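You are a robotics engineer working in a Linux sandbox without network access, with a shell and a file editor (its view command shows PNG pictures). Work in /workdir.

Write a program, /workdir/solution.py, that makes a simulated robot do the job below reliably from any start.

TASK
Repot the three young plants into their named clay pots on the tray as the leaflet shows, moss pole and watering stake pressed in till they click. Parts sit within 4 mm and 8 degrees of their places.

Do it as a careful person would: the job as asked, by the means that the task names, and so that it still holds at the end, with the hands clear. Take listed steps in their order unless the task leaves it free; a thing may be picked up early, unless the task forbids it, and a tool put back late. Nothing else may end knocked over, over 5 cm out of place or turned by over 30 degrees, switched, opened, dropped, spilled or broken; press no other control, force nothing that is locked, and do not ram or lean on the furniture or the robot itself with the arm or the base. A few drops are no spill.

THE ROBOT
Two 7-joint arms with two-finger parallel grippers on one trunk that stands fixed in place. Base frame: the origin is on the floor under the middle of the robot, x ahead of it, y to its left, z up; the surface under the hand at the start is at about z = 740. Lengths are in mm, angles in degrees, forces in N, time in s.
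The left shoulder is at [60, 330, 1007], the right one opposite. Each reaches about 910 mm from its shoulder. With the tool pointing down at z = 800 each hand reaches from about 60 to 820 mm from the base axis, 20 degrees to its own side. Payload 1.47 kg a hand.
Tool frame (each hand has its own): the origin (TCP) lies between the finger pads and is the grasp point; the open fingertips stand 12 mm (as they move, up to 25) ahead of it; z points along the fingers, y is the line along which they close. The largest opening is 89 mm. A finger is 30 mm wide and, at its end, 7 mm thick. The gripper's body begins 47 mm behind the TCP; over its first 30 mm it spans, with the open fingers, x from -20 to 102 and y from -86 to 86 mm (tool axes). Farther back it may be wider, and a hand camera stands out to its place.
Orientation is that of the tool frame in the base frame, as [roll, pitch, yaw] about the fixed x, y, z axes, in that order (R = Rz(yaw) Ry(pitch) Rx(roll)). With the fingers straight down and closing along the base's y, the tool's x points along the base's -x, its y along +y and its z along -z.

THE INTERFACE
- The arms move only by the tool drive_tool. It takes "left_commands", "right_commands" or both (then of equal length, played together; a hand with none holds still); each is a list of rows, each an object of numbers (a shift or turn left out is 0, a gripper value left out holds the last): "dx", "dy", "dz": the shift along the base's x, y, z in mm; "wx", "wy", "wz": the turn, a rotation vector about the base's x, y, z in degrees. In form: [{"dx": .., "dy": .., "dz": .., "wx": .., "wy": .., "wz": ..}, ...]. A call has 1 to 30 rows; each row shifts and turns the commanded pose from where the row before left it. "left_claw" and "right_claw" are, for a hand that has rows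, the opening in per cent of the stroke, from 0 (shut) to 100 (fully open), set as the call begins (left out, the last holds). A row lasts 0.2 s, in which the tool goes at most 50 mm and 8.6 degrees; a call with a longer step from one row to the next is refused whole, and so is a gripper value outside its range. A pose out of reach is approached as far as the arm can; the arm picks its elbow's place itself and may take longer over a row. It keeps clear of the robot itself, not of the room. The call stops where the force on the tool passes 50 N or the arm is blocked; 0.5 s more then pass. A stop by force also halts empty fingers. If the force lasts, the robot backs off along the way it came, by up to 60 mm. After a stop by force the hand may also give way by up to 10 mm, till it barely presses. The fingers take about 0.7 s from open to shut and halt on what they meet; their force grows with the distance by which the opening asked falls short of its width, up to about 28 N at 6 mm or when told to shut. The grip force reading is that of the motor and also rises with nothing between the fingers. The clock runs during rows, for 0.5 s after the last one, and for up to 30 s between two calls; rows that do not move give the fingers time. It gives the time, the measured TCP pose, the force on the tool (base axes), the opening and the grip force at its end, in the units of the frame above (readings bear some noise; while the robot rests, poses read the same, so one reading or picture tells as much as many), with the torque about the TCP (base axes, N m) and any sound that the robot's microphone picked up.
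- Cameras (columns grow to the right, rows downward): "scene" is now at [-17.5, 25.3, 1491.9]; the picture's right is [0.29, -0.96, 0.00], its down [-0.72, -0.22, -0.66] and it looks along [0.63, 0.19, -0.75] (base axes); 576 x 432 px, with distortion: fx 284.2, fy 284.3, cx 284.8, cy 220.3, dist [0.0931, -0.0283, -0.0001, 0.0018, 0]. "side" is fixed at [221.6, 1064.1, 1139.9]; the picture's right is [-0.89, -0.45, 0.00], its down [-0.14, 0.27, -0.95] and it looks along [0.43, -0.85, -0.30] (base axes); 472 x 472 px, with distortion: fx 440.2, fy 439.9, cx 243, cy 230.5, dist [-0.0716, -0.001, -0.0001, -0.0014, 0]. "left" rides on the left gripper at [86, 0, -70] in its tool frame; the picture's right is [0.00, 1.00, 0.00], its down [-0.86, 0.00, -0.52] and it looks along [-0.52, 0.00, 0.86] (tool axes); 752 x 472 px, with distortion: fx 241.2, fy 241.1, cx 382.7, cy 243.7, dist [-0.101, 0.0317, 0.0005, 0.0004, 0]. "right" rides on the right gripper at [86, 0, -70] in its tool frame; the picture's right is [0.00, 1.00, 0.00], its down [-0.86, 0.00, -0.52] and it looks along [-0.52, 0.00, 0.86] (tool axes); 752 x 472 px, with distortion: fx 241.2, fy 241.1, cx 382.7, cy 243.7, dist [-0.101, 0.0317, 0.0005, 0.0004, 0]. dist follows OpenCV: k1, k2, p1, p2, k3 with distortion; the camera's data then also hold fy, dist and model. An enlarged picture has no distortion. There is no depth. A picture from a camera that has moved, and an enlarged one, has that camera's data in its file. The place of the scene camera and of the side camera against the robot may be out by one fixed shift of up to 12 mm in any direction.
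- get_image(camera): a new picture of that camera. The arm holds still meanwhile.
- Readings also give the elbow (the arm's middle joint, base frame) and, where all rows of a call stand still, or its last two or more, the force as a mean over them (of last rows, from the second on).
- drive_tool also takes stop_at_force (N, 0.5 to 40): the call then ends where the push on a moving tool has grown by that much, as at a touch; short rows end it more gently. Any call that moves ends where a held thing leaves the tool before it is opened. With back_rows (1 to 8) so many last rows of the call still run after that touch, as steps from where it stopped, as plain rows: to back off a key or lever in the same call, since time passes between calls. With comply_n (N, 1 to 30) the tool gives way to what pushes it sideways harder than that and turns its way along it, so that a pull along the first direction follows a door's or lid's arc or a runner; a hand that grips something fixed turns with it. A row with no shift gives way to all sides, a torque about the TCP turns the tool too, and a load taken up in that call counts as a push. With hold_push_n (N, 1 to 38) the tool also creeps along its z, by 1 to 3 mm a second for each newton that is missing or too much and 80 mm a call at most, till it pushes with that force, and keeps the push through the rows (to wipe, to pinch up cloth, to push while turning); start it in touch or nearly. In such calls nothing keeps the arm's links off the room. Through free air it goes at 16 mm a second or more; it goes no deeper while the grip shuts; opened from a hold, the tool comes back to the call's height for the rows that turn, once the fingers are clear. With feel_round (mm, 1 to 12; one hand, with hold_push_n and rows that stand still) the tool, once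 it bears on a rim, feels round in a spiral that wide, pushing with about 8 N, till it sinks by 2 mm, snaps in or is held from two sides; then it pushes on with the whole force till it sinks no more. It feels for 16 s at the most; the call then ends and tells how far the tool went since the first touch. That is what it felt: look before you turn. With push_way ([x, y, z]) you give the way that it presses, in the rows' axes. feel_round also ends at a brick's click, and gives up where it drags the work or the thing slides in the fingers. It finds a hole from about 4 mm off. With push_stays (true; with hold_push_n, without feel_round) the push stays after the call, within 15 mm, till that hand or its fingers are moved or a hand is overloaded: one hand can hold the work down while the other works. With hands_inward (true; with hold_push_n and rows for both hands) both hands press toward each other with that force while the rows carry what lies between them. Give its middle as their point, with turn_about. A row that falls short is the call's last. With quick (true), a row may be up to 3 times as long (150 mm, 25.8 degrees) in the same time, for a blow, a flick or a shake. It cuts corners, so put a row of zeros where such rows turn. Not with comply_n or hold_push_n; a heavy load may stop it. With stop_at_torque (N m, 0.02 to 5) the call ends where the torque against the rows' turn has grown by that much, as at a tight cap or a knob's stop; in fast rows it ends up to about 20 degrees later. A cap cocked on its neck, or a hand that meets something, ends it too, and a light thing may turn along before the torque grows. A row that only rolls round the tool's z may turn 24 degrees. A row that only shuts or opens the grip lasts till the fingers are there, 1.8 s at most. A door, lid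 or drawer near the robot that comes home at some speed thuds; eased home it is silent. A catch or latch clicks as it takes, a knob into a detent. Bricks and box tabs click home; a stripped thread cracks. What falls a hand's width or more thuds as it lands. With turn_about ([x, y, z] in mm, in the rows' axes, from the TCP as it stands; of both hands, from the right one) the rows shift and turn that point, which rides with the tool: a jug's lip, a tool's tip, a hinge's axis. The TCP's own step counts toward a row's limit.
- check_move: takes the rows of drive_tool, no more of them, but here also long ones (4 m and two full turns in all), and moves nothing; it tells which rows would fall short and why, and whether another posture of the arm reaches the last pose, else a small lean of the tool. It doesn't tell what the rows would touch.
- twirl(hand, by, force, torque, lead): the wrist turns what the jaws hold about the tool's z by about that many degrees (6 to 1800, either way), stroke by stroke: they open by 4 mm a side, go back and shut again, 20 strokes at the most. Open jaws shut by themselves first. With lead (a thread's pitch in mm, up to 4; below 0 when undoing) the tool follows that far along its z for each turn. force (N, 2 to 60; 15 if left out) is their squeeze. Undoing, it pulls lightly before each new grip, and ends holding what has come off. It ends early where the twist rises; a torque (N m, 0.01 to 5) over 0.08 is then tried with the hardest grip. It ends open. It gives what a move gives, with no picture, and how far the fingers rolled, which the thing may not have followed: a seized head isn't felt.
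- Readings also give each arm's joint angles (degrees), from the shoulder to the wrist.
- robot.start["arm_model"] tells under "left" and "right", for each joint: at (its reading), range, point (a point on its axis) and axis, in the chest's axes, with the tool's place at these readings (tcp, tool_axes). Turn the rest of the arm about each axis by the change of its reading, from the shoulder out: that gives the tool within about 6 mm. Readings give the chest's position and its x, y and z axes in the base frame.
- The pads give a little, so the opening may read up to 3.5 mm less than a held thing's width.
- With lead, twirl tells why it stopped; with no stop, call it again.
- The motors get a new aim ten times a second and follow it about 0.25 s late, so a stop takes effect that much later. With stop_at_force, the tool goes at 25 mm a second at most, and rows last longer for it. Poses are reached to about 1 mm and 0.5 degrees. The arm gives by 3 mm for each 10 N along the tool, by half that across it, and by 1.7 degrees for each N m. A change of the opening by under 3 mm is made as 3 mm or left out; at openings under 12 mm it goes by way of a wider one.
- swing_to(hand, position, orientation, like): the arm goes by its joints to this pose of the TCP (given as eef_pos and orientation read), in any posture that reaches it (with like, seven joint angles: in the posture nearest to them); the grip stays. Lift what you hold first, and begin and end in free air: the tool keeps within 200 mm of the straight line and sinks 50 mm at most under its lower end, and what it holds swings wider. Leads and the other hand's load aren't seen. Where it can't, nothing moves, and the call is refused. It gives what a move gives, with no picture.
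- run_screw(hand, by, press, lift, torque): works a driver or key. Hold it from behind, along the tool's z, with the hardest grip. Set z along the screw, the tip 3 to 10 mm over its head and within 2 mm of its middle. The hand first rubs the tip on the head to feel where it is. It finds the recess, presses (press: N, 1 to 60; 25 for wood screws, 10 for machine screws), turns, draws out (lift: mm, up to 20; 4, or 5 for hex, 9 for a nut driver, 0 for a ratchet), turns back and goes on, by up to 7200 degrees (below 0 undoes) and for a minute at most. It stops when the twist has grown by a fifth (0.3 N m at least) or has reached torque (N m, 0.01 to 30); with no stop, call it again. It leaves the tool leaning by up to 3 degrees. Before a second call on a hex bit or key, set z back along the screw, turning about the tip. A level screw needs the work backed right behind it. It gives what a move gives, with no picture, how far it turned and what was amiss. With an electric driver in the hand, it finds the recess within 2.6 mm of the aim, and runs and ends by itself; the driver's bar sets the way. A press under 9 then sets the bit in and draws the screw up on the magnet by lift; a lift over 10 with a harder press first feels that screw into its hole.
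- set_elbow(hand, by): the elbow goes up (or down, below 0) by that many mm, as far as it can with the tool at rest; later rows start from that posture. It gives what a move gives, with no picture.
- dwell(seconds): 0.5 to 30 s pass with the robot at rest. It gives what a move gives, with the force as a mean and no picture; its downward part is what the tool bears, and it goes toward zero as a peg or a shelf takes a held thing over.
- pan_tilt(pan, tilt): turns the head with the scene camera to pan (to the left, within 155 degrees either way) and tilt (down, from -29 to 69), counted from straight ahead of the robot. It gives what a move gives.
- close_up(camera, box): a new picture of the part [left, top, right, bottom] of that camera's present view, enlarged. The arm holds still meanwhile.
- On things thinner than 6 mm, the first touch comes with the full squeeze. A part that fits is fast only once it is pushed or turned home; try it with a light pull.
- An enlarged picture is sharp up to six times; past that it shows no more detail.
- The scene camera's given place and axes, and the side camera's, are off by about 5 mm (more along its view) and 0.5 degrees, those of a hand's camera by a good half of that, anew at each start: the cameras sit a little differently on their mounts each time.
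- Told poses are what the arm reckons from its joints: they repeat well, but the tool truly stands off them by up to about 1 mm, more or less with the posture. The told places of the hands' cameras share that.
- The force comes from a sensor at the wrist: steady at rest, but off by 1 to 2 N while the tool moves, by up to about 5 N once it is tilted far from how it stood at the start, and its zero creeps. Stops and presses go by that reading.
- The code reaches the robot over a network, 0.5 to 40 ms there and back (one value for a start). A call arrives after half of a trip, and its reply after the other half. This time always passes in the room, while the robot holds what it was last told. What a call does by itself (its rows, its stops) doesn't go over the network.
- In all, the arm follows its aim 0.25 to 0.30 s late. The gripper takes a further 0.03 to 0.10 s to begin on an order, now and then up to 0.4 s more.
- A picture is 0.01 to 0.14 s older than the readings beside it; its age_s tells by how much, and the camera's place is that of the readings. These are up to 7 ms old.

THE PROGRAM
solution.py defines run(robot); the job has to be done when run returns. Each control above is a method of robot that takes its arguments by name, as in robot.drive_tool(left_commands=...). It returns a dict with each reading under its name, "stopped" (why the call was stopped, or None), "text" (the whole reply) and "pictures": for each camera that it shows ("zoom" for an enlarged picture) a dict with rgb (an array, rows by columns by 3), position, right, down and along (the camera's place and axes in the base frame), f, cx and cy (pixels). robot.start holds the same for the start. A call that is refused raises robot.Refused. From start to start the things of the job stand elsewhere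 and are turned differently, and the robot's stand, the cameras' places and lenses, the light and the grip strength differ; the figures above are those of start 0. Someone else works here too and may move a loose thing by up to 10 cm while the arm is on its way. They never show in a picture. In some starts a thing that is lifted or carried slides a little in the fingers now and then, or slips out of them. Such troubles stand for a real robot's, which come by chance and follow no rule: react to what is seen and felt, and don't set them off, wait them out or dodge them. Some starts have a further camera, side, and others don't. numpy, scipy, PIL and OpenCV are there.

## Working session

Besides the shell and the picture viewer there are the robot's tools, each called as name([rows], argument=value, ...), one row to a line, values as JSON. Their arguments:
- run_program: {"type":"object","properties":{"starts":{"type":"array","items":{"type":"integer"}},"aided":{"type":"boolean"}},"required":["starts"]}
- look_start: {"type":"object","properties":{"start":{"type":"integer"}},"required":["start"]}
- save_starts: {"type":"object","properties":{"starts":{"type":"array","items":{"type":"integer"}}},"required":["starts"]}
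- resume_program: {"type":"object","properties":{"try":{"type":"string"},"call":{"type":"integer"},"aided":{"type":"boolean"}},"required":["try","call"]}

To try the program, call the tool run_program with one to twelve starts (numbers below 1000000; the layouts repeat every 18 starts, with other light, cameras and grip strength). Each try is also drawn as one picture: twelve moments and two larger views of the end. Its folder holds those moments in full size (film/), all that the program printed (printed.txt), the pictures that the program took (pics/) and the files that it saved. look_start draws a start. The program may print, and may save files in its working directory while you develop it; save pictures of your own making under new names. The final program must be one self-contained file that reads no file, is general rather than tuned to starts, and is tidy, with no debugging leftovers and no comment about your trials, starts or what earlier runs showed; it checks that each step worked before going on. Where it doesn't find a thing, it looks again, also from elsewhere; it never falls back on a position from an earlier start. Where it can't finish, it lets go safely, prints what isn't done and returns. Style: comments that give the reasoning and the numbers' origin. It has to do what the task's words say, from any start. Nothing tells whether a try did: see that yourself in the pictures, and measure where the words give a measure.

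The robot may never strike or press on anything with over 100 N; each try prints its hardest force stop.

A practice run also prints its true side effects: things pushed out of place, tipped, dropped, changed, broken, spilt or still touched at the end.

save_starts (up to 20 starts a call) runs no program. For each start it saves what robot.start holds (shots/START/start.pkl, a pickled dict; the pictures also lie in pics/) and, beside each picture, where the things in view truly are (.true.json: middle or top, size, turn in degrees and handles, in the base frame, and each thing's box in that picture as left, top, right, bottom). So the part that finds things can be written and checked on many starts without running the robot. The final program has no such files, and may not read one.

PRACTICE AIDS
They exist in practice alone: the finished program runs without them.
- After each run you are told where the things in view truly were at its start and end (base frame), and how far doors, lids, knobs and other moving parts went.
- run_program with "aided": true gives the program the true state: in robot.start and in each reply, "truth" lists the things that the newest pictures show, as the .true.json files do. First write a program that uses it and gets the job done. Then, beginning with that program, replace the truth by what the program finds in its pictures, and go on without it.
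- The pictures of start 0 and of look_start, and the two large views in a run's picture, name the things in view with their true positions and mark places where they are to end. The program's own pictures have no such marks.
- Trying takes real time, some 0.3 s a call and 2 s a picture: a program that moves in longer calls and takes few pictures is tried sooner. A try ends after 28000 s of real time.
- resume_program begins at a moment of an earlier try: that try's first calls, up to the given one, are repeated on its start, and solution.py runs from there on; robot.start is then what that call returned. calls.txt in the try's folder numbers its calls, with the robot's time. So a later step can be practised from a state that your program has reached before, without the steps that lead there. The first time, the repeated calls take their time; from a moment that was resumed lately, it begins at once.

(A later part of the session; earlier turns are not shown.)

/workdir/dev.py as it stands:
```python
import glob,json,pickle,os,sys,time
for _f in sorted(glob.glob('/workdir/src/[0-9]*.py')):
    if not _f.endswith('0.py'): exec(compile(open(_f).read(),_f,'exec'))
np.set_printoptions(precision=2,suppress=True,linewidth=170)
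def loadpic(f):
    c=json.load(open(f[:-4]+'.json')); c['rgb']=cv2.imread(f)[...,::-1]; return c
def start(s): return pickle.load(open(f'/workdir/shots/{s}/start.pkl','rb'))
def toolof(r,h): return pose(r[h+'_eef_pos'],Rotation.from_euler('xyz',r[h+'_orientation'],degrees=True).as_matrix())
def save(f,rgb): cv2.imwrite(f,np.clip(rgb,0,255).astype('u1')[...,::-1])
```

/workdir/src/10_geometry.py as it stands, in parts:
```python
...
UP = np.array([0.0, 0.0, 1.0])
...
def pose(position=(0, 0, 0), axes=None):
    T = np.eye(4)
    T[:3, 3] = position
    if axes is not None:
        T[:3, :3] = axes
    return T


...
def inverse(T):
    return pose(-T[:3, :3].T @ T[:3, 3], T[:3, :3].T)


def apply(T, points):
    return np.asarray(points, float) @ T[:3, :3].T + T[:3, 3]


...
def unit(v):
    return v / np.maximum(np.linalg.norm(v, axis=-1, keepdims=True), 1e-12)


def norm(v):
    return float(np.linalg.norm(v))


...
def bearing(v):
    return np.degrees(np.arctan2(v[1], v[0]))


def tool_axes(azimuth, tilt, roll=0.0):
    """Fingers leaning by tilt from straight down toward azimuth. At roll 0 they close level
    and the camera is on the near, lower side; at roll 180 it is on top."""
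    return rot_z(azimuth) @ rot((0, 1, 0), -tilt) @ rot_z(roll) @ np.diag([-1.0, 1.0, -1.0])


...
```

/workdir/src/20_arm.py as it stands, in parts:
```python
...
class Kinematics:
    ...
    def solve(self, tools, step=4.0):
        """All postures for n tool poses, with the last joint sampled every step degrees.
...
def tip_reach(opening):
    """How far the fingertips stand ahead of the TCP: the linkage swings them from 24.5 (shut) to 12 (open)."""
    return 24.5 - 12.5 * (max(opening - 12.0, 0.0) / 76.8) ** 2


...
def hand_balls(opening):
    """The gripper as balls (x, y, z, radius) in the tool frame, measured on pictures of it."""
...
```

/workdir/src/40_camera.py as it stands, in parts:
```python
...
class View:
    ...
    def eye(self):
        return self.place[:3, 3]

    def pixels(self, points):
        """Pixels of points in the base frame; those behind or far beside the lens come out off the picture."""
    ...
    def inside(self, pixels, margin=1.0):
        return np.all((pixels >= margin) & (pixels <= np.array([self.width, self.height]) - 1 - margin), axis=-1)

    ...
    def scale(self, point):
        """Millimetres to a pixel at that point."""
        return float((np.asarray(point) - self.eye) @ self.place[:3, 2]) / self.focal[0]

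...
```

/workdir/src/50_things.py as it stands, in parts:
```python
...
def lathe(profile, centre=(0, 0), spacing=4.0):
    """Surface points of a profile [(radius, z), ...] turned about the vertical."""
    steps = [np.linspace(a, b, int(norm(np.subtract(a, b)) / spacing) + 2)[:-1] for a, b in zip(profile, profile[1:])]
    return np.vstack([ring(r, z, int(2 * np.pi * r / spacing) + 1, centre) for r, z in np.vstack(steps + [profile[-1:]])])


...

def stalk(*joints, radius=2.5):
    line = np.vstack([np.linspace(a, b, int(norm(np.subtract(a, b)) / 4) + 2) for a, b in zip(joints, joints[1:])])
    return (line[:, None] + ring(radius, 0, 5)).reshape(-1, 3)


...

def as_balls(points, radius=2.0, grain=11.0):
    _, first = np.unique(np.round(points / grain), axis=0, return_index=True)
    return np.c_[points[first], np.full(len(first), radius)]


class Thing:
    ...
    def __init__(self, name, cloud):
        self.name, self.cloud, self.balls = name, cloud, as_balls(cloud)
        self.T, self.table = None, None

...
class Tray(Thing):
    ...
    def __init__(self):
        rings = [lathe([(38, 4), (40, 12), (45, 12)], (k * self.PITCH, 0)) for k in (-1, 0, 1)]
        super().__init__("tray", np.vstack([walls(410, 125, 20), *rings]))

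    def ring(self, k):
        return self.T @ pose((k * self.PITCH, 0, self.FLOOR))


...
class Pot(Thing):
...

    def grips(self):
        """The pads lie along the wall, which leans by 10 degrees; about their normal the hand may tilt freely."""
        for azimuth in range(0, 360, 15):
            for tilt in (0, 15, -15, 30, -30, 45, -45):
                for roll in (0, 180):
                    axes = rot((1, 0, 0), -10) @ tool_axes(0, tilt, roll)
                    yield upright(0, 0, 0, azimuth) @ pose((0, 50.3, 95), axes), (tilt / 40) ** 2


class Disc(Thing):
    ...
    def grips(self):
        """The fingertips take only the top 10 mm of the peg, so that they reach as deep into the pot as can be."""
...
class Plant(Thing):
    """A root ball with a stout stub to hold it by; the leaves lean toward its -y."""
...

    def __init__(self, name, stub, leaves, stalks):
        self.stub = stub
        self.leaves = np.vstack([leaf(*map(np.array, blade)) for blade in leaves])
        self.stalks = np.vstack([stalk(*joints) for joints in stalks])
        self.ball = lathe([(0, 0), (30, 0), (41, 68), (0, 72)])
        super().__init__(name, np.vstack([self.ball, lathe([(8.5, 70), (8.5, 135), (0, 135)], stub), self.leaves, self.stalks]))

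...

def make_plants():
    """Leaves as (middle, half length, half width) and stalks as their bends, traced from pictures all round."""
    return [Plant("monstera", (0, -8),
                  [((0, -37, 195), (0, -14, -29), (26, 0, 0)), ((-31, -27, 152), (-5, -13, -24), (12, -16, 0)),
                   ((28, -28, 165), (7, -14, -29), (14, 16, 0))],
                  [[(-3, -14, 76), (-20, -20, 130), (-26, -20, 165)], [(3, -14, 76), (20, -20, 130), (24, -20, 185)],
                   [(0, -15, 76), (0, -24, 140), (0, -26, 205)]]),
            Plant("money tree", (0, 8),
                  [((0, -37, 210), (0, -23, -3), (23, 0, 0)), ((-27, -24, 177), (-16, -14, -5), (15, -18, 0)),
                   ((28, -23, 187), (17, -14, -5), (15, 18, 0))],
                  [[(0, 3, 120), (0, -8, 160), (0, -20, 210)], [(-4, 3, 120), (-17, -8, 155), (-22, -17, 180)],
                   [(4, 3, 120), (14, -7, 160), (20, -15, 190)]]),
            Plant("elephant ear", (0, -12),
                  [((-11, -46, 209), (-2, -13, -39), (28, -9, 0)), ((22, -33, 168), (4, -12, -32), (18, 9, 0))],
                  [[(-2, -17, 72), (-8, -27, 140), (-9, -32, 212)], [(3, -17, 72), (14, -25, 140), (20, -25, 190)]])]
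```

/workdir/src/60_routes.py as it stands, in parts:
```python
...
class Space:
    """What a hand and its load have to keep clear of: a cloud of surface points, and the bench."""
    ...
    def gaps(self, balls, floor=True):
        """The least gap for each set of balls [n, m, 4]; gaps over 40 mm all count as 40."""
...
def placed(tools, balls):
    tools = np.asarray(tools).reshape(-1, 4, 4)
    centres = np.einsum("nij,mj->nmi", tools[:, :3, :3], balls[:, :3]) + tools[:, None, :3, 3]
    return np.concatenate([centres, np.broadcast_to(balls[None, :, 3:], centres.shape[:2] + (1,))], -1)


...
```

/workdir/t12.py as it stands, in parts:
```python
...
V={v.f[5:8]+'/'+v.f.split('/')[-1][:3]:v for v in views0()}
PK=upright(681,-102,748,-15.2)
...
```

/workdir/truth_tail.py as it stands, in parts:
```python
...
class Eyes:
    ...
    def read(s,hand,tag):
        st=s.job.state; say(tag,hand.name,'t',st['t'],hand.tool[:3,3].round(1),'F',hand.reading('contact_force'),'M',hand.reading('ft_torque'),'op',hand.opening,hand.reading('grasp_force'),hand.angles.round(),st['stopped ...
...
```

View /workdir/a.png

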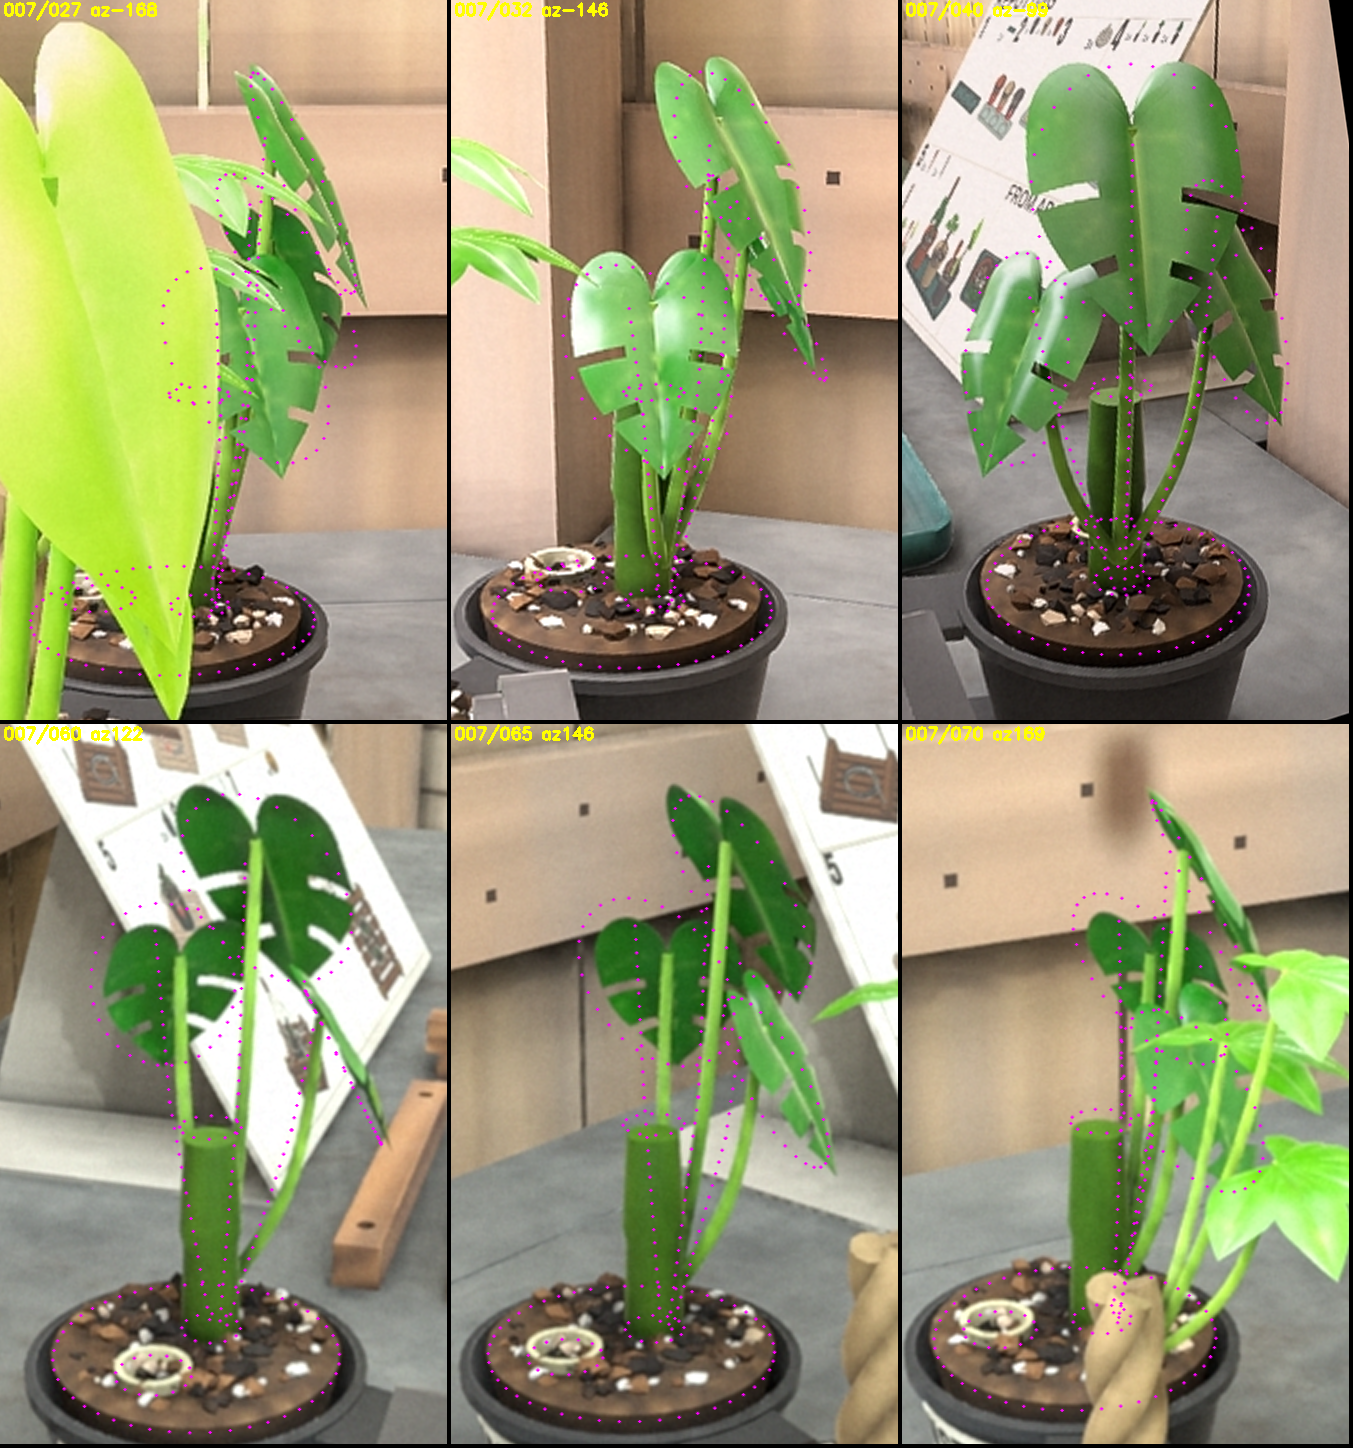

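```bash
cd /workdir && cat > tri.py <<'EOF'
from t12 import *
def ray(keys,T,k,u,v,c=(0,-15,140)):
    vw=V[keys[k]]; u-=451*(k%3); v-=724*(k//3); c=apply(T,c); d=unit(c-vw.eye); a=unit(np.cross(d,UP)); b=np.cross(a,d)
    p=c+(u/3.6-62)*a+(105-v/3.6)*b; I=inverse(T); e=apply(I,vw.eye); return e,unit(apply(I,p)-e)
def which(u,v): return u//451+3*(v//724)
def point(keys,T,uv):
    R=[ray(keys,T,which(*p),*p) for p in uv]; A=sum(np.eye(3)-np.outer(d,d) for e,d in R); p=np.linalg.solve(A,sum((np.eye(3)-np.outer(d,d))@e for e,d in R))
    return p.round(1),[round(norm(np.cross(p-e,d)),1) for e,d in R]
def curve(keys,T,uv,zs,x0):
    from scipy.interpolate import CubicSpline
    R=[ray(keys,T,which(*p),*p) for p in uv]; zz=np.arange(zs[0]-8,zs[-1]+8,.25)
    def f(x):
        C=np.c_[CubicSpline(zs,x.reshape(-1,2),bc_type='natural')(zz),zz]
        return np.r_[[np.linalg.norm(np.cross(C-e,d),axis=1).min() for e,d in R],.03*np.diff(x.reshape(-1,2),2,axis=0).ravel()]
    r=least_squares(f,np.array(x0,float).ravel(),diff_step=1e-2,loss='soft_l1'); return np.c_[r.x.reshape(-1,2),zs].round(1).tolist(),np.abs(r.fun[:len(R)]).mean().round(2)
if __name__=='__main__':
    keys='007/027 007/032 007/040 007/060 007/065 007/070'.split(); T=PK@pose((115,0,0))
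    print('L',curve(keys,T,[(1095,535),(1078,510),(1064,478),(1056,445),(1052,420),(243,1273),(262,1240),(283,1200),(298,1150),(310,1090),(319,1020),(690,1275),(712,1248),(730,1205),(743,1150),(750,1100),(753,1075),(660,565),(653,535),(649,495),(648,465),(1132,1268),(1150,1243),(1163,1205),(1172,1150),(1176,1115)],[86,97,110,130,165],[(-6,-14),(-12,-17),(-16,-19),(-20,-20),(-26,-20)]))
    print('R',curve(keys,T,[(1143,533),(1165,502),(1185,458),(1198,405),(1204,350),(1206,325),(680,545),(700,500),(718,445),(731,370),(738,300),(741,255),(186,1125),(183,1050),(180,960),(663,1120),(665,1040),(667,957),(1136,1130),(1143,1050),(1150,957)],[86,97,110,130,175],[(6,-14),(12,-17),(16,-19),(20,-20),(26,-20)]))
    print('M',curve(keys,T,[(1122,545),(1124,480),(1127,400),(1129,335),(668,560),(678,490),(706,255),(711,180),(241,1160),(246,1060),(251,950),(256,842),(689,1230),(700,1160),(711,1050),(719,940),(725,845),(1143,1170),(1155,1115),(1175,980),(1183,855)],[86,110,140,205],[(1,-14),(1,-19),(1,-23),(1,-28)]))
    for n,uv in dict(Ltip=[(282,475),(665,477),(985,475),(389,1146),(833,1172)],Latt=[(655,303),(319,1018)],Rtip=[(816,368),(1281,424),(680,1066)],Ratt=[(180,957),(667,955),(1150,955)],Mtip=[(366,306),(1147,354),(806,1000)],Matt=[(722,118),(1131,127),(256,840),(725,843),(1183,852)],stub=[(1116,398),(210,1136),(652,1132),(1096,1128)],sock=[(561,561),(153,1366),(564,1350),(996,1318)]).items(): print(n,point(keys,T,uv))
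EOF
python3 tri.py; python3 t12.py 0 007/027 007/032 007/040 007/060 007/065 007/070
```

```text
L ([[-5.1, -13.3, 86.0], [-11.9, -16.6, 97.0], [-17.6, -19.4, 110.0], [-21.0, -22.8, 130.0], [-23.5, -25.9, 165.0]], np.float64(0.47))
R ([[1.8, -13.9, 86.0], [9.3, -15.5, 97.0], [14.0, -18.8, 110.0], [17.8, -22.4, 130.0], [19.6, -25.3, 175.0]], np.float64(0.5))
M ([[-1.0, -13.8, 86.0], [-2.1, -18.9, 110.0], [-1.3, -24.2, 140.0], [-2.4, -29.1, 205.0]], np.float64(0.65))
Ltip (array([-40.1, -39. , 126.2]), [1.1, 0.7, 1.7, 0.7, 0.8])
Latt (array([-24.1, -24.8, 166.4]), [0.4, 0.4])
Rtip (array([ 36.3, -41.3, 136.4]), [2.5, 1.9, 0.9])
Ratt (array([ 21.2, -26.6, 175.6]), [0.2, 0.4, 0.4])
Mtip (array([ -2.5, -56.8, 162.2]), [2.2, 1.8, 2.0])
Matt (array([ -1. , -30.5, 210.9]), [1.6, 1.2, 0.3, 0.3, 0.3])
stub (array([ -0.8,  -7. , 132.5]), [1.4, 0.3, 0.5, 0.8])
sock (array([-2.2, 24. , 76.7]), [1.1, 0.7, 1.2, 0.8])
```

View /workdir/a.png

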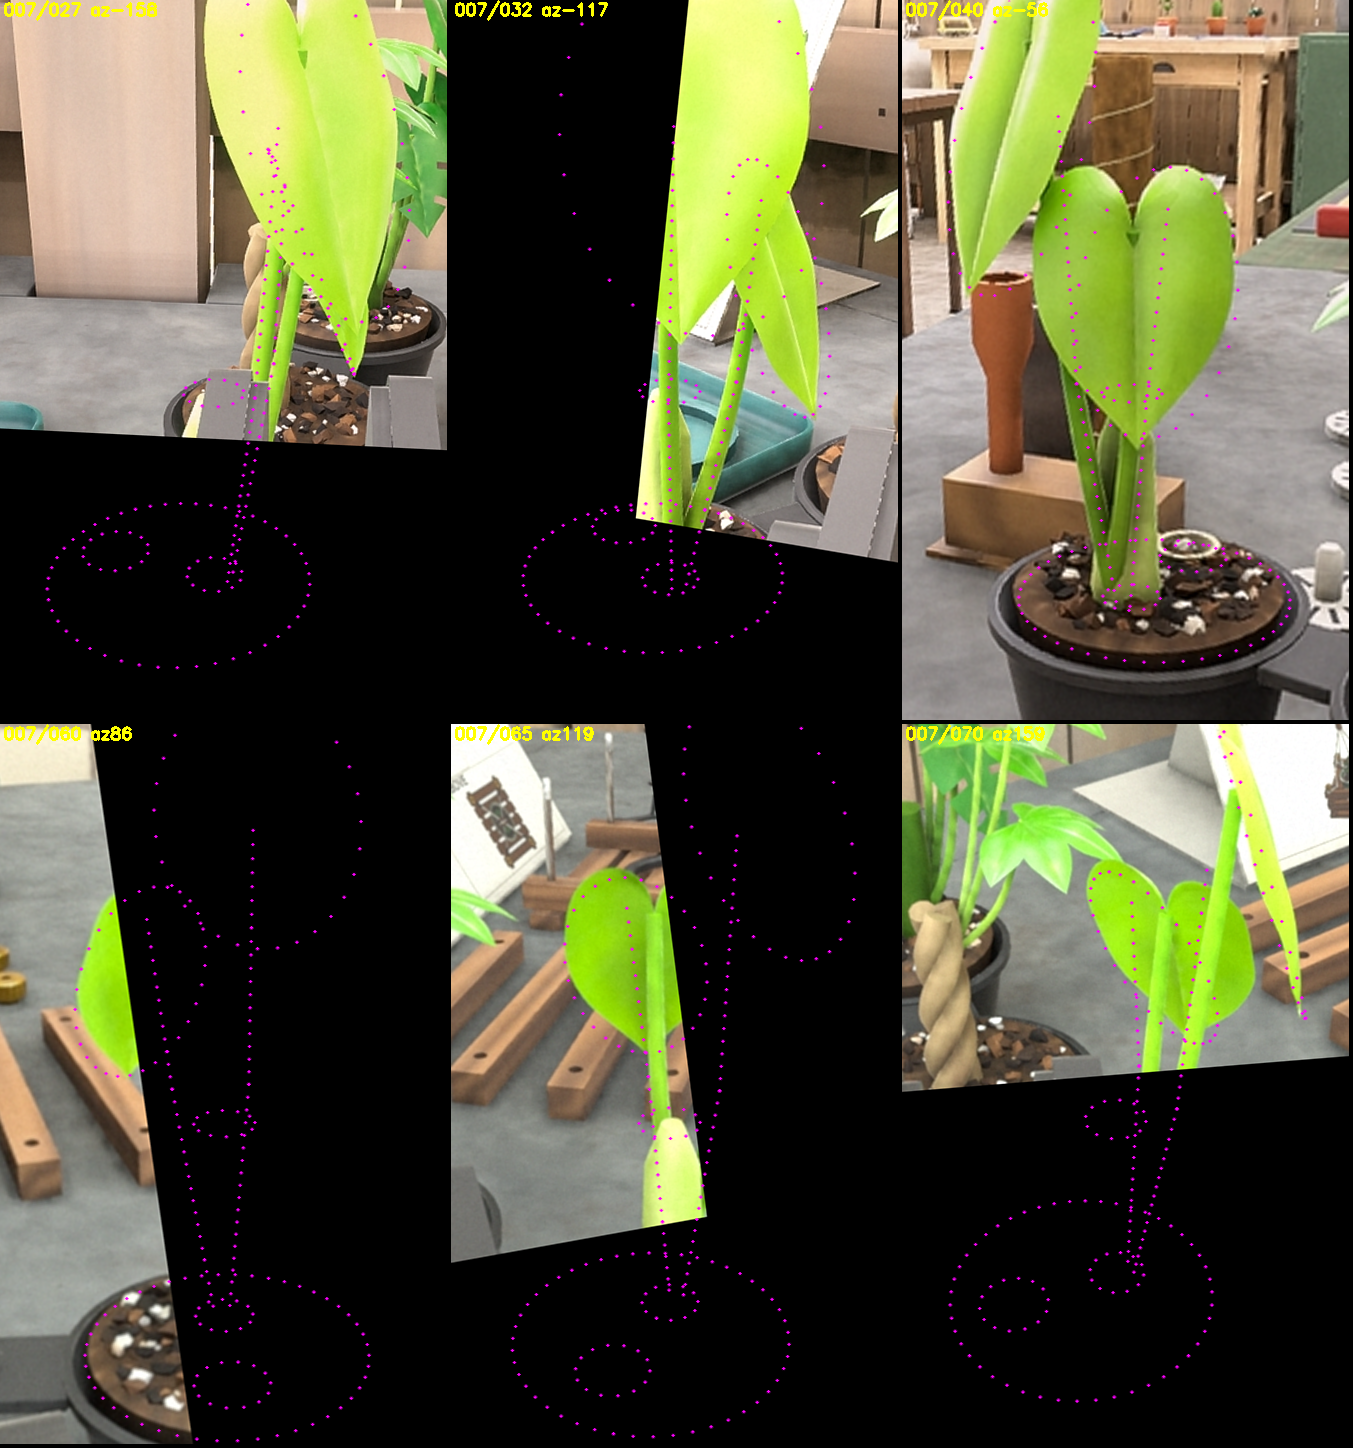

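```bash
cd /workdir && cat > t11.py <<'EOF'
from t12 import *
for k in (0,1):
    T=PK@pose(((k-1)*115,0,0)); L={}
    for key,v in V.items():
        c=apply(T,(0,-8,110))
        if 0<v.scale(c)<1.1 and v.inside(v.pixels(apply(T,[(0,-8,75),(0,-25,200),(25,-20,130),(-25,-20,130)])),5).all():
            e=apply(inverse(T),v.eye)-(0,-8,110); a=(round(bearing(e)),round(np.degrees(np.arcsin(e[2]/norm(e)))))
            if a not in L or v.scale(c)<L[a][0]: L[a]=(round(float(v.scale(c)),2),key)
    print(sorted(L.items()))
EOF
python3 t11.py
```

```text
[((-158, 31), (0.43, '007/026')), ((-142, 79), (0.28, '003/031')), ((-137, 78), (0.66, '007/052')), ((-117, 28), (0.47, '007/031')), ((-83, 24), (0.56, '007/036')), ((-72, 63), (0.59, '007/049')), ((-56, 21), (0.62, '007/039')), ((-49, 45), (0.65, '007/043')), ((73, 57), (0.6, '007/074')), ((86, 29), (0.56, '007/059')), ((96, 77), (0.57, '007/078')), ((119, 34), (0.48, '007/064')), ((159, 43), (0.63, '007/068'))]
[((-166, 64), (0.28, '003/033')), ((-165, 23), (0.46, '007/027')), ((-164, 62), (0.63, '007/053')), ((-135, 23), (0.49, '007/032')), ((-115, 62), (0.6, '007/050')), ((-105, 23), (0.57, '007/037')), ((-75, 24), (0.57, '007/039')), ((-75, 52), (0.61, '007/043')), ((106, 28), (0.57, '007/060')), ((106, 57), (0.62, '007/075')), ((136, 28), (0.5, '007/065')), ((147, 67), (0.58, '007/079')), ((166, 33), (0.48, '007/070'))]
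```

```bash
cd /workdir && python3 t12.py 0 007/031 007/036 007/039 007/059 007/064 007/068; cp a.png b.png; python3 t12.py 1 007/032 007/037 007/039 007/060 007/065 007/070
```

```text
(no output)
```

View /workdir/b.png

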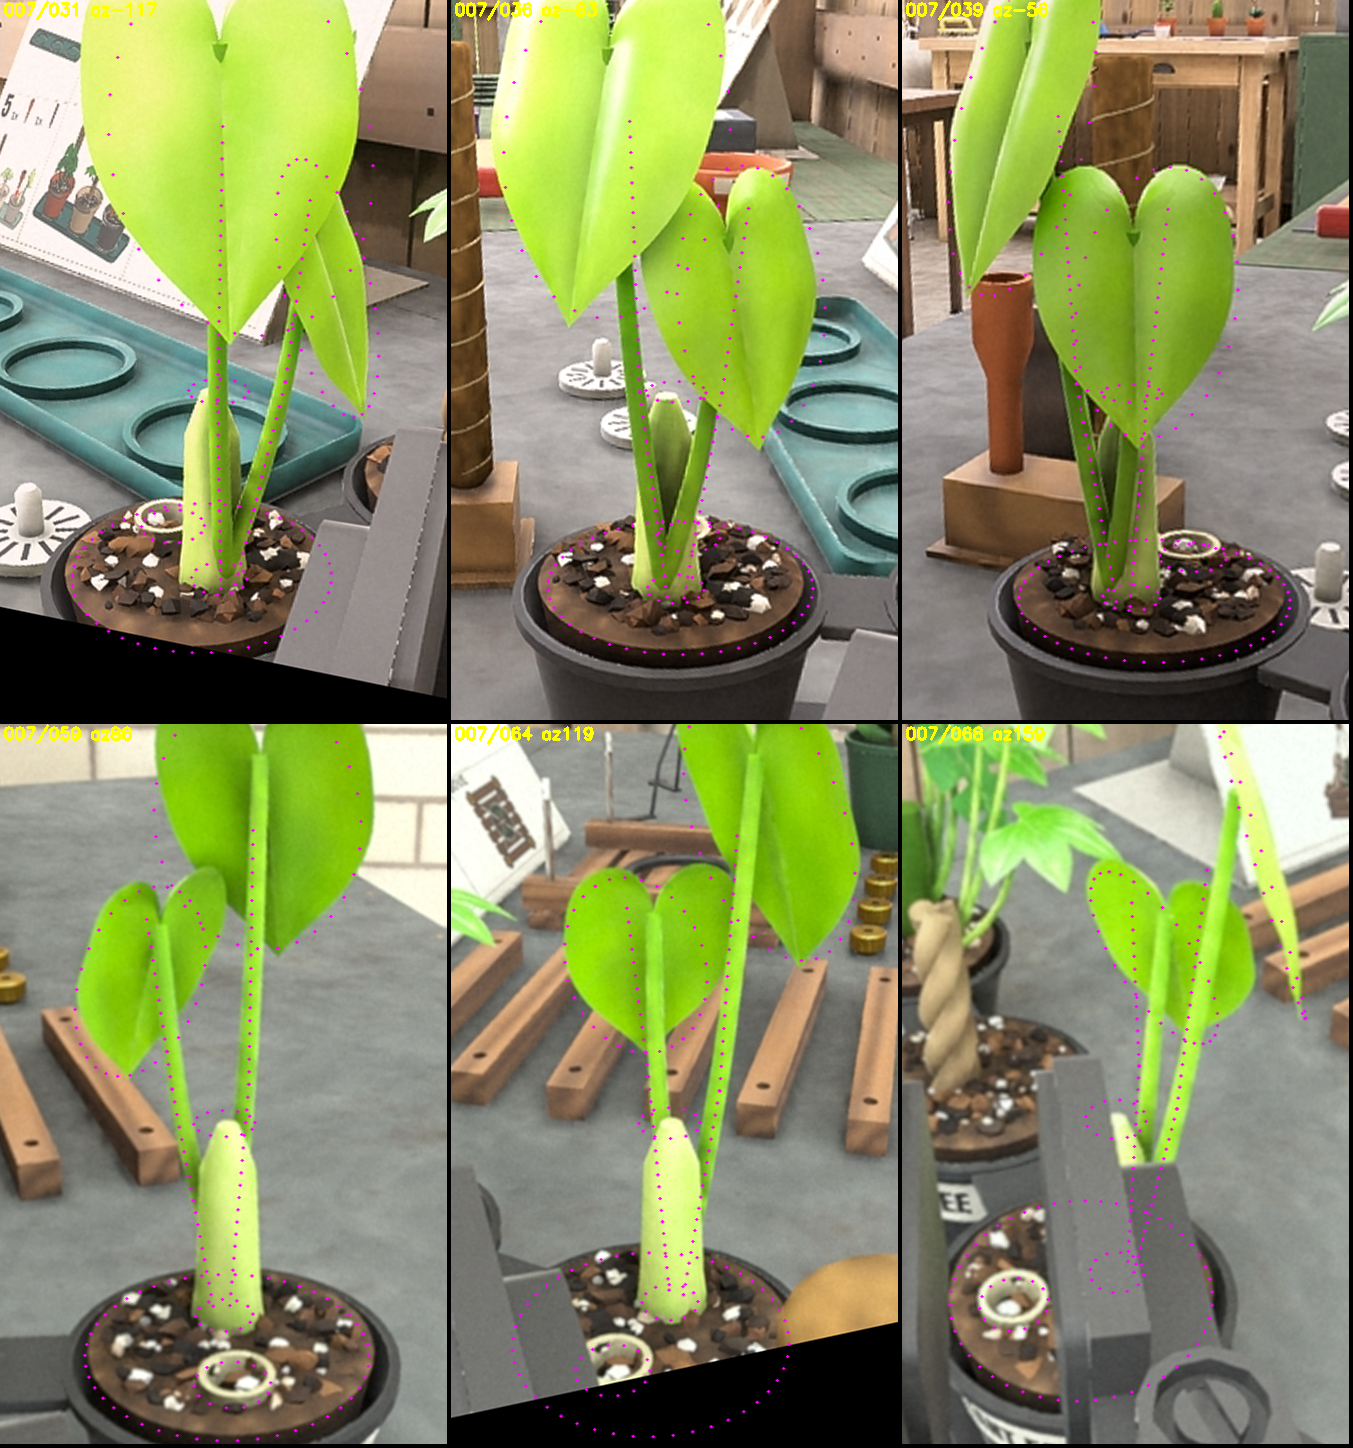

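View /workdir/a.png

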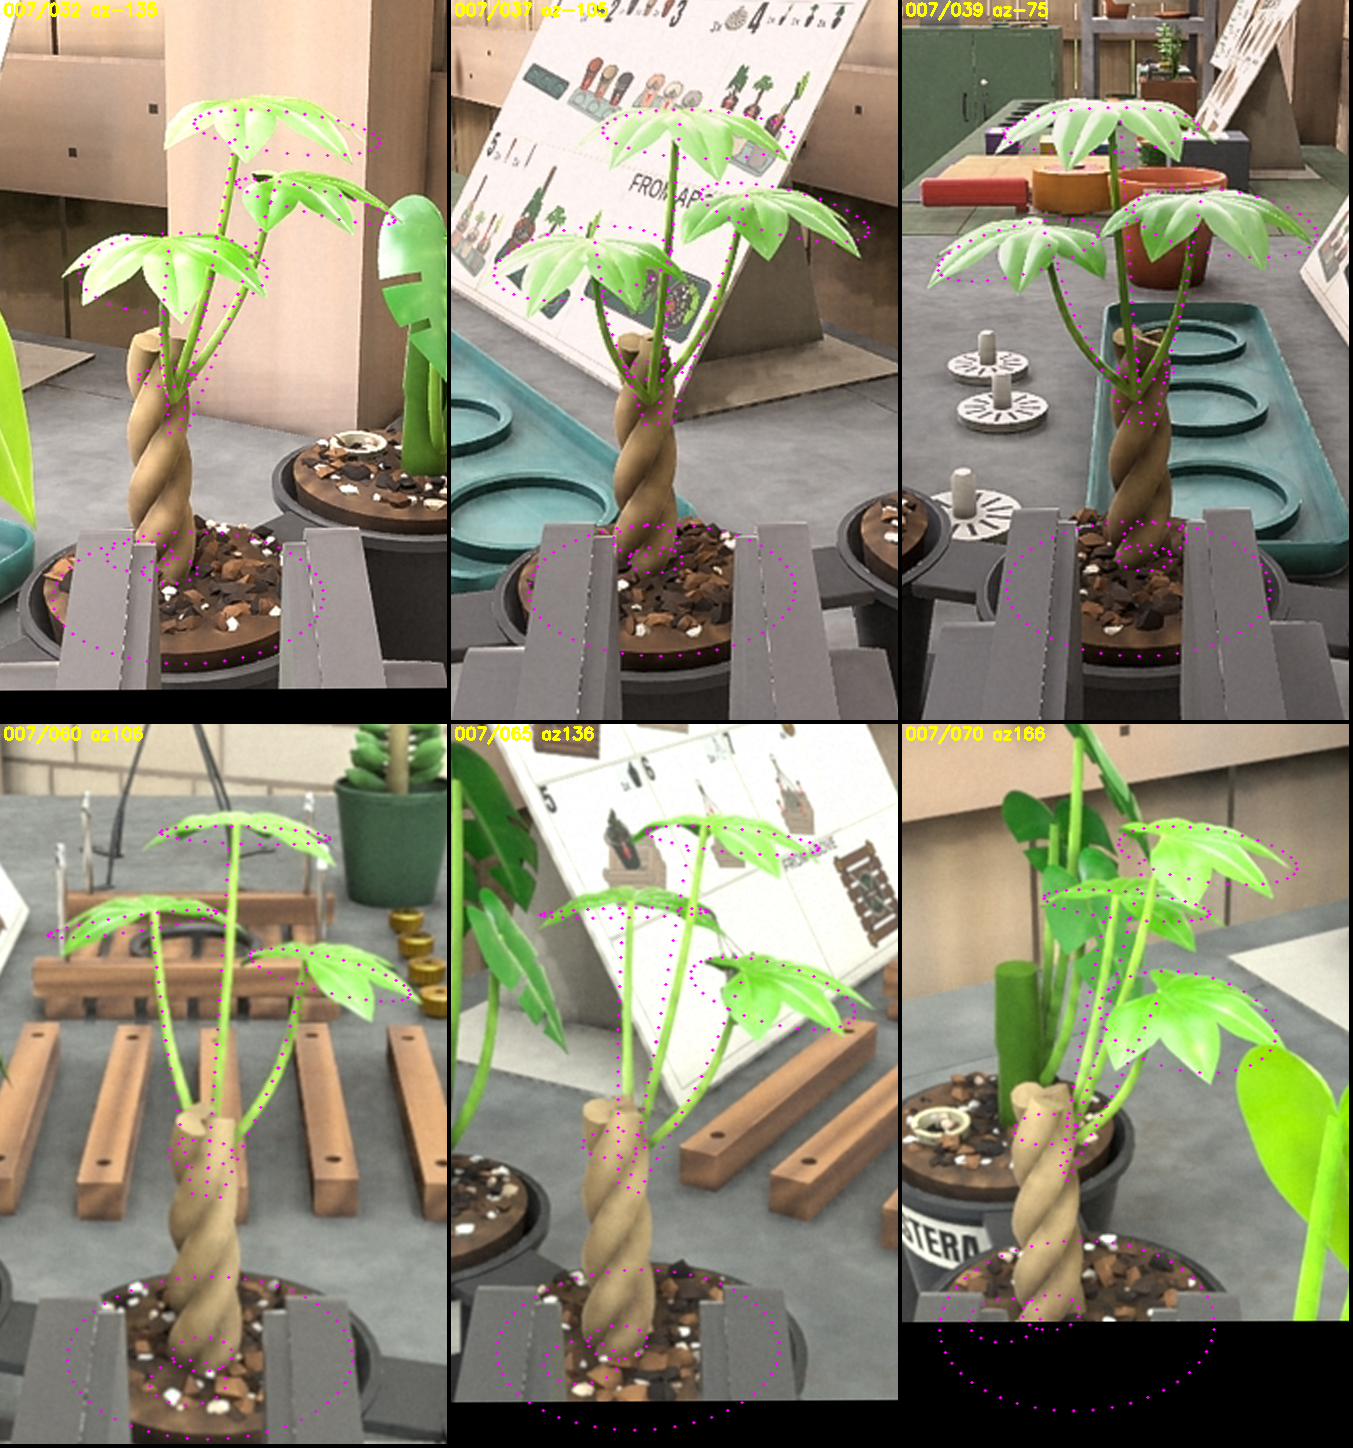

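```bash
cd /workdir && cat > tri2.py <<'EOF'
from tri import *
keys='007/031 007/036 007/039 007/059 007/064 007/068'.split(); T=PK@pose((-115,0,0))
print('L',curve(keys,T,[(224,560),(220,480),(217,400),(218,335),(661,570),(650,490),(638,400),(626,280),(1105,560),(1091,480),(1077,400),(1067,360),(243,1110),(251,980),(256,860),(260,758),(707,1190),(720,1080),(737,930),(753,758),(1165,1160),(1190,1050),(1213,920),(1234,792)],[82,110,140,175,225],[(-2,-19),(-5,-23),(-8,-27),(-9,-30),(-9,-34)]))
print('R',curve(keys,T,[(237,548),(256,490),(277,410),(295,315),(676,565),(692,490),(708,410),(1112,550),(1122,490),(1129,445),(193,1175),(180,1090),(168,1000),(161,925),(660,1115),(656,1010),(653,915),(1146,1135),(1155,1030),(1167,915)],[82,110,140,182],[(2,-19),(8,-23),(14,-27),(18,-30)]))
for n,uv in dict(Ltip=[(229,345),(570,326),(971,292),(278,956),(802,964),(1301,1017)],Latt=[(218,55),(607,55),(260,756),(753,756),(1235,790)],Rtip=[(364,415),(761,450),(1139,449),(131,1076),(1203,1034)],Ratt=[(729,243),(1133,238),(161,923),(653,913),(1167,912)],stub=[(207,392),(666,397),(229,1124),(672,1122)],sock=[(163,516),(1190,545),(236,1373),(1013,1297)],Rw1=[(1035,262),(226,905)],Rw2=[(1233,258),(79,990),(566,945),(816,290)],Lw1=[(81,80),(492,140),(374,805),(860,865)],Rlobe=[(747,168),(1183,166),(140,882),(610,868),(1104,860)]).items(): print(n,point(keys,T,uv))
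keys='007/032 007/037 007/039 007/060 007/065 007/070'.split(); T=PK
print('L',curve(keys,T,[(174,390),(167,350),(165,310),(640,390),(615,358),(603,320),(598,285),(1120,385),(1090,362),(1068,320),(1053,268),(243,1130),(268,1090),(288,1040),(302,980),(655,1142),(690,1108),(715,1065),(733,1020),(1085,1138),(1112,1115),(1135,1075)],[126,135,148,176],[(-4,0),(-12,-6),(-18,-12),(-22,-17)]))
print('R',curve(keys,T,[(190,380),(222,335),(245,285),(262,237),(678,372),(705,330),(725,285),(737,238),(1150,380),(1168,340),(1182,290),(1188,255),(184,1105),(168,1040),(159,970),(155,912),(628,1095),(627,1000),(631,905),(1078,1085),(1098,1000),(1116,895)],[126,135,148,186],[(4,0),(12,-6),(18,-12),(22,-17)]))
print('M',curve(keys,T,[(185,375),(205,310),(225,210),(235,158),(655,385),(662,320),(670,220),(675,142),(1132,385),(1123,310),(1116,200),(1113,140),(216,1110),(226,1000),(232,900),(236,825),(648,1115),(670,1020),(690,910),(703,825),(1085,1105),(1118,1015),(1140,935),(1153,880)],[126,148,175,210],[(0,0),(0,-8),(0,-14),(0,-20)]))
for n,uv in dict(fork=[(178,400),(652,402),(1135,396)],Lm=[(178,319),(531,318),(930,286),(840,1035),(1281,1048)],La=[(64,276),(495,272),(374,1020),(751,1040),(1212,1083)],Rm=[(860,256),(1312,244),(392,210)],Mm=[(350,163),(725,183),(1070,171),(1291,867)],Ma=[(166,151),(585,150),(997,146),(333,866)],top=[(157,339),(643,342),(1139,337),(205,1116),(612,1106),(1042,1093)]).items(): print(n,point(keys,T,uv))
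EOF
python3 tri2.py
```

```text
L ([[-2.8, -20.7, 82.0], [-5.6, -23.6, 110.0], [-8.1, -27.8, 140.0], [-9.6, -31.5, 175.0], [-10.8, -36.2, 225.0]], np.float64(0.38))
R ([[-0.6, -22.4, 82.0], [6.3, -24.5, 110.0], [11.6, -27.5, 140.0], [15.7, -32.8, 182.0]], np.float64(0.44))
Ltip (array([-19.2, -56.8, 168.6]), [1.0, 1.7, 1.1, 0.4, 1.0, 1.0])
Latt (array([-11.7, -37.3, 229.9]), [1.8, 2.6, 0.7, 1.7, 1.9])
Rtip (array([ 25.9, -48.9, 135.2]), [2.5, 1.1, 1.9, 1.2, 2.7])
Ratt (array([ 16.9, -35.4, 184.9]), [1.9, 1.1, 1.2, 1.0, 1.9])
stub (array([ -2. , -11.8, 134.6]), [1.3, 1.5, 0.7, 1.4])
sock (array([-1.6, 22.7, 76. ]), [1.3, 0.5, 0.6, 0.7])
Rw1 (array([ -1.6, -54.3, 181.7]), [3.6, 3.6])
Rw2 (array([ 38.5, -23.4, 173.8]), [5.3, 2.8, 2.5, 5.0])
Lw1 (array([-42.6, -30.9, 214.8]), [9.2, 8.0, 3.8, 5.0])
Rlobe (array([ 21. , -19.2, 201.2]), [2.8, 1.1, 0.7, 1.3, 2.0])
L ([[-3.5, 11.6, 126.0], [-7.3, -2.6, 135.0], [-15.1, -9.3, 148.0], [-21.0, -17.3, 176.0]], np.float64(0.4))
R ([[-1.1, 10.4, 126.0], [3.6, 1.2, 135.0], [9.8, -5.6, 148.0], [18.6, -16.1, 186.0]], np.float64(0.38))
M ([[-2.0, 3.3, 126.0], [-1.6, -5.8, 148.0], [-1.7, -14.4, 175.0], [-1.3, -22.8, 210.0]], np.float64(0.24))
fork (array([ -1.8,   1.7, 128.5]), [1.2, 1.4, 0.3])
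Lm (array([-41.7, -41. , 169.2]), [1.6, 1.8, 2.9, 6.4, 4.8])
La (array([-45. , -10.9, 172.3]), [6.3, 2.5, 3.9, 10.1, 13.1])
Rm (array([ 48.9, -32.4, 180.7]), [5.7, 3.7, 2.3])
Mm (array([ -0.6, -59.4, 203.3]), [1.8, 2.0, 0.4, 1.2])
Ma (array([-28.1, -26.1, 205.4]), [2.4, 2.4, 3.1, 1.4])
top (array([ -1.9,   8.9, 145.9]), [1.0, 2.5, 1.1, 0.6, 1.4, 1.3])
```

```bash
cd /workdir && python3 - <<'EOF'
import re
s=open('src/50_things.py').read()
a=s.index('def stalk('); b=s.index('def as_balls')
s=s[:a]+'''def stalk(joints, radius=2.6):
    line = np.vstack([np.linspace(a, b, int(norm(np.subtract(a, b)) / 3) + 2) for a, b in zip(joints, joints[1:])])
    return (line[:, None] + ring(radius, 0, 6)).reshape(-1, 3)


def leaf(base, tip, half_width):
    """A blade that is widest at its stalk and has lobes behind it; 4 mm thick to cover its curl."""
    rib = np.subtract(tip, base)
    side = unit(np.cross(rib, UP))
    along, across = np.meshgrid(np.linspace(-0.32, 1, 20), np.linspace(-1, 1, 15))
    across = across * half_width * np.interp(along, (-0.32, -0.22, 0, 0.3, 0.65, 1), (0.6, 0.85, 1, 0.96, 0.62, 0.05))
    blade = np.array(base) + along.reshape(-1, 1) * rib + across.reshape(-1, 1) * side
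    return np.vstack([blade + face * unit(np.cross(rib, side)) for face in (-2, 2)])


'''+s[b:]
a=s.index('    def __init__(self, name, stub, leaves, stalks):'); b=s.index('    def grips(self):\n        shapes')
s=s[:a]+'''    def __init__(self, name, stub, top, shoots):
        self.stub, self.top = stub, top
        self.leaves = np.vstack([leaf(joints[-1], tip, half_width) for joints, tip, half_width in shoots])
        self.stalks = np.vstack([stalk(joints) for joints, _, _ in shoots])
        self.ball = lathe([(0, 0), (30, 0), (41, 68), (36, 74), (0, 76)])
        super().__init__(name, np.vstack([self.ball, lathe([(8.5, 72), (8.5, top), (0, top)], stub), self.leaves, self.stalks]))

'''+s[b:]
a=s.index('def make_plants')
s=s[:a]+'''def make_plants():
    """Each shoot is its stalk's bends, its leaf's tip and the leaf's half width, triangulated from pictures."""
    return [Plant("monstera", (0, -8), 133,
                  [([(-3.5, -13.5, 86), (-10.5, -16, 97), (-16, -19, 110), (-19.5, -22.6, 130), (-22, -26, 166)], (-38.5, -40, 126), 22),
                   ([(3.5, -13.5, 86), (10.5, -16, 97), (16, -19, 110), (19.5, -22.6, 130), (22, -26, 176)], (38.5, -41, 136), 22),
                   ([(0, -14, 86), (0, -19, 110), (0, -24, 140), (0, -30, 210)], (0, -57, 162), 28)]),
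            Plant("money tree", (0, 8), 146,
                  [([(0, 1.5, 129), (-6, -2.6, 135), (-13.5, -9, 148), (-22, -19, 178)], (-45, -42, 168), 27),
                   ([(0, 1.5, 129), (6, -2.6, 135), (13, -8, 148), (22, -19, 188)], (46, -41, 179), 27),
                   ([(0, 1.5, 129), (0, -6, 148), (0, -14.5, 175), (0, -26, 212)], (0, -60, 203), 28)]),
            Plant("elephant ear", (0, -12), 124,
                  [([(-1, -21, 82), (-4, -23.6, 110), (-6.4, -28, 140), (-10, -37, 230)], (-17.5, -57, 168), 31),
                   ([(1, -22, 82), (8, -24.5, 110), (13.3, -27.5, 140), (18.5, -35, 185)], (27.6, -49, 135), 24)])]
'''
open('src/50_things.py','w').write(s)
EOF
cat > t7.py <<'EOF'
from dev import *
rim=lathe([(46,75),(48.7,87),(53,88),(54.5,85),(54,70)],spacing=2.5)
for p in make_plants():
    S=Space([p.leaves,p.stalks,p.ball]+[rim]*int(sys.argv[1]),-1000); L=Space([p.leaves],-1000); print(p.name); W=17
    for roll in (0,180):
      print('roll',roll,'   entries: gap/leafgap h ox d')
      for tilt in (0,10,20,30,45,60,75,85):
        row=[]
        for az in (-135,-120,-105,-90,-75,-60,-45,-30,0,30,90,180):
            R=tool_axes(az,tilt,roll); C=[(h,ox,d) for h in np.arange(p.top-4,88,-5) for ox in (-9,0,9) for d in (6,10,16)]
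            tools=np.array([pose((*p.stub,h),R)@pose((-ox,0,d-tip_reach(W))) for h,ox,d in C])
            zs=np.arange(76,p.top,1.); ax=np.c_[np.tile(p.stub,(len(zs),1)),zs]; loc=np.array([apply(inverse(T),ax) for T in tools])
            emb=np.minimum(15-abs(loc[...,0]),np.minimum(tip_reach(W)-loc[...,2],loc[...,2]+12)); ln=(emb>3).sum(1)
            ok=(ln>=12)&(emb.max(1)>5.5)
            if not ok.any(): row.append(' '*15); continue
            g=np.full(len(C),-9.); g[ok]=S.gaps(placed(tools[ok],hand_balls(W)))
            ok&=g>1.5
            if not ok.any(): row.append('%4d -'%az+' '*9); continue
            g[ok]=np.minimum(g[ok],S.gaps(placed(tools[ok],hand_balls(36))))
            k=np.argmax(np.where(ok,np.minimum(g,8)+.04*ln,-9)); row.append('%4d:%2.0f %3d%3d%2d'%(az,g[k],*C[k]) if g[k]>1.5 else '%4d -'%az+' '*9)
        print('%2d'%tilt,'|'.join(r for r in row if ':' in r))
EOF
time python3 t7.py 1
```

```text
monstera
roll 0    entries: gap/leafgap h ox d
 0 
10  -90: 2 124 -9 6
20  -90: 5 124 -9 6
30  -90: 3 129 -910
45  -90: 3 129 -910
60  -90: 3 129 -910
75 -105: 2 129 -9 6| -90: 7 129 -9 6| -75: 2 129 -9 6
85  -90: 6 124  9 6
roll 180    entries: gap/leafgap h ox d
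 0 
10  -90: 2 124  910
20  -90: 5 124  9 6
30  -90: 3 129  910
45  -90: 3 129  910
60  -90: 3 129  910
75 -105: 2 129  9 6| -90: 7 129  9 6| -75: 2 129  9 6
85  -90: 6 124 -9 6
money tree
roll 0    entries: gap/leafgap h ox d
 0 
10 -105: 2 127 -9 6| -90: 6 122 -9 6| -75: 3 122 -9 6
20 -105: 8 107 -910| -90: 8 117 -916| -75: 8 107 -9 6| -60: 2 117 -9 6
30 -135: 3  97 -910|-120: 8 112 -916|-105: 9  97  0 6| -90: 8 102  010| -75: 9  97  0 6| -60: 8 107 -916| -45: 3  97 -910
45 -135: 9 112 -916|-120: 9 102  010|-105: 9  92  9 6| -90: 8  97  9 6| -75: 9  92  9 6| -60: 9 102  010| -45: 9 112 -916| -30: 9 107 -910
60 -135: 9 112 -916|-120: 9 117 -916|-105:10 117 -916| -90: 8 122 -916| -75:10 117 -916| -60: 9 117 -916| -45: 9 112 -916| -30: 9 112 -916|   0: 9 112 -916|  30: 3 107 -916|  90: 2 102 -910| 180: 9 112 -916
75 -135: 9 112 -910|-120: 9 117 -910|-105:10 117 -910| -90:11 117 -910| -75:10 117 -910| -60: 9 117 -910| -45: 9 112 -910| -30: 9 112 -910|   0:10 112 -910|  30:10 112 -910|  90: 8 117 -910| 180:10 112 -910
85 -135: 8 117 -910|-120: 8 117 -9 6|-105: 9 117 -9 6| -90: 9 117 -9 6| -75: 9 117 -9 6| -60: 8 117 -9 6| -45: 8 117 -910| -30: 8 107  010|   0: 7 107  010|  30: 7 107  0 6|  90: 9 117 -9 6| 180: 7 107  010
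roll 180    entries: gap/leafgap h ox d
 0 
10 -105: 2 127  9 6| -90: 5 127  9 6| -75: 3 122  9 6
20 -105: 6 117  9 6| -90: 7 122  910| -75: 6 117  9 6| -60: 2 122  9 6
30 -120: 6 117  910|-105: 6 117  910| -90: 8 122  910| -75: 6 117  910| -60: 6 117  910
45 -135: 9 112  916|-120: 9 102  010|-105: 9  92 -9 6| -90: 8  97 -9 6| -75: 9  92 -9 6| -60: 9 102  010| -45: 9 112  916| -30: 8 107  910
60 -135: 9 112  916|-120: 9 117  916|-105:10 117  916| -90: 8 122  916| -75:10 117  916| -60: 9 117  916| -45: 9 112  916| -30: 9 112  916|   0: 9 112  916|  90: 2 117  910| 180: 9 112  916
75 -135: 9 112  910|-120: 9 117  910|-105:10 117  910| -90:11 117  910| -75:10 117  910| -60: 9 117  910| -45: 9 112  910| -30: 9 112  910|   0:10 112  910|  30:10 112  910|  90: 3 122  9 6| 180:10 112  910
85 -135: 8 117  910|-120: 8 117  9 6|-105: 9 117  9 6| -90: 9 117  9 6| -75: 9 117  9 6| -60: 8 117  9 6| -45: 8 117  910| -30: 8 107  010|   0: 7 107  010|  30: 7 107  0 6|  90: 9 117  9 6| 180: 7 107  010
elephant ear
roll 0    entries: gap/leafgap h ox d
 0 
10 
20 -105: 3  95 -9 6| -90: 5  95 -9 6| -75: 4  95 -9 6
30  -90: 4 100 -910| -75: 2 100 -910
45  -90: 2 105 -910| -75: 2 100 -910
60  -90: 2 105 -910
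75 -105: 2 120 -9 6| -90: 5 120 -9 6| -75: 3 120 -9 6
85 -105: 2 120 -9 6| -90: 5 120 -9 6| -75: 4 120 -9 6
roll 180    entries: gap/leafgap h ox d
 0 
10 
20 
30 
45  -90: 2 105  910| -75: 2 100  910
60  -90: 2 105  910
75 -105: 2 120  9 6| -90: 5 120  9 6| -75: 3 120  9 6
85 -105: 2 120  9 6| -90: 5 120  9 6| -75: 4 120  9 6
real	0m30.361s
user	0m30.052s
sys	0m0.181s
```

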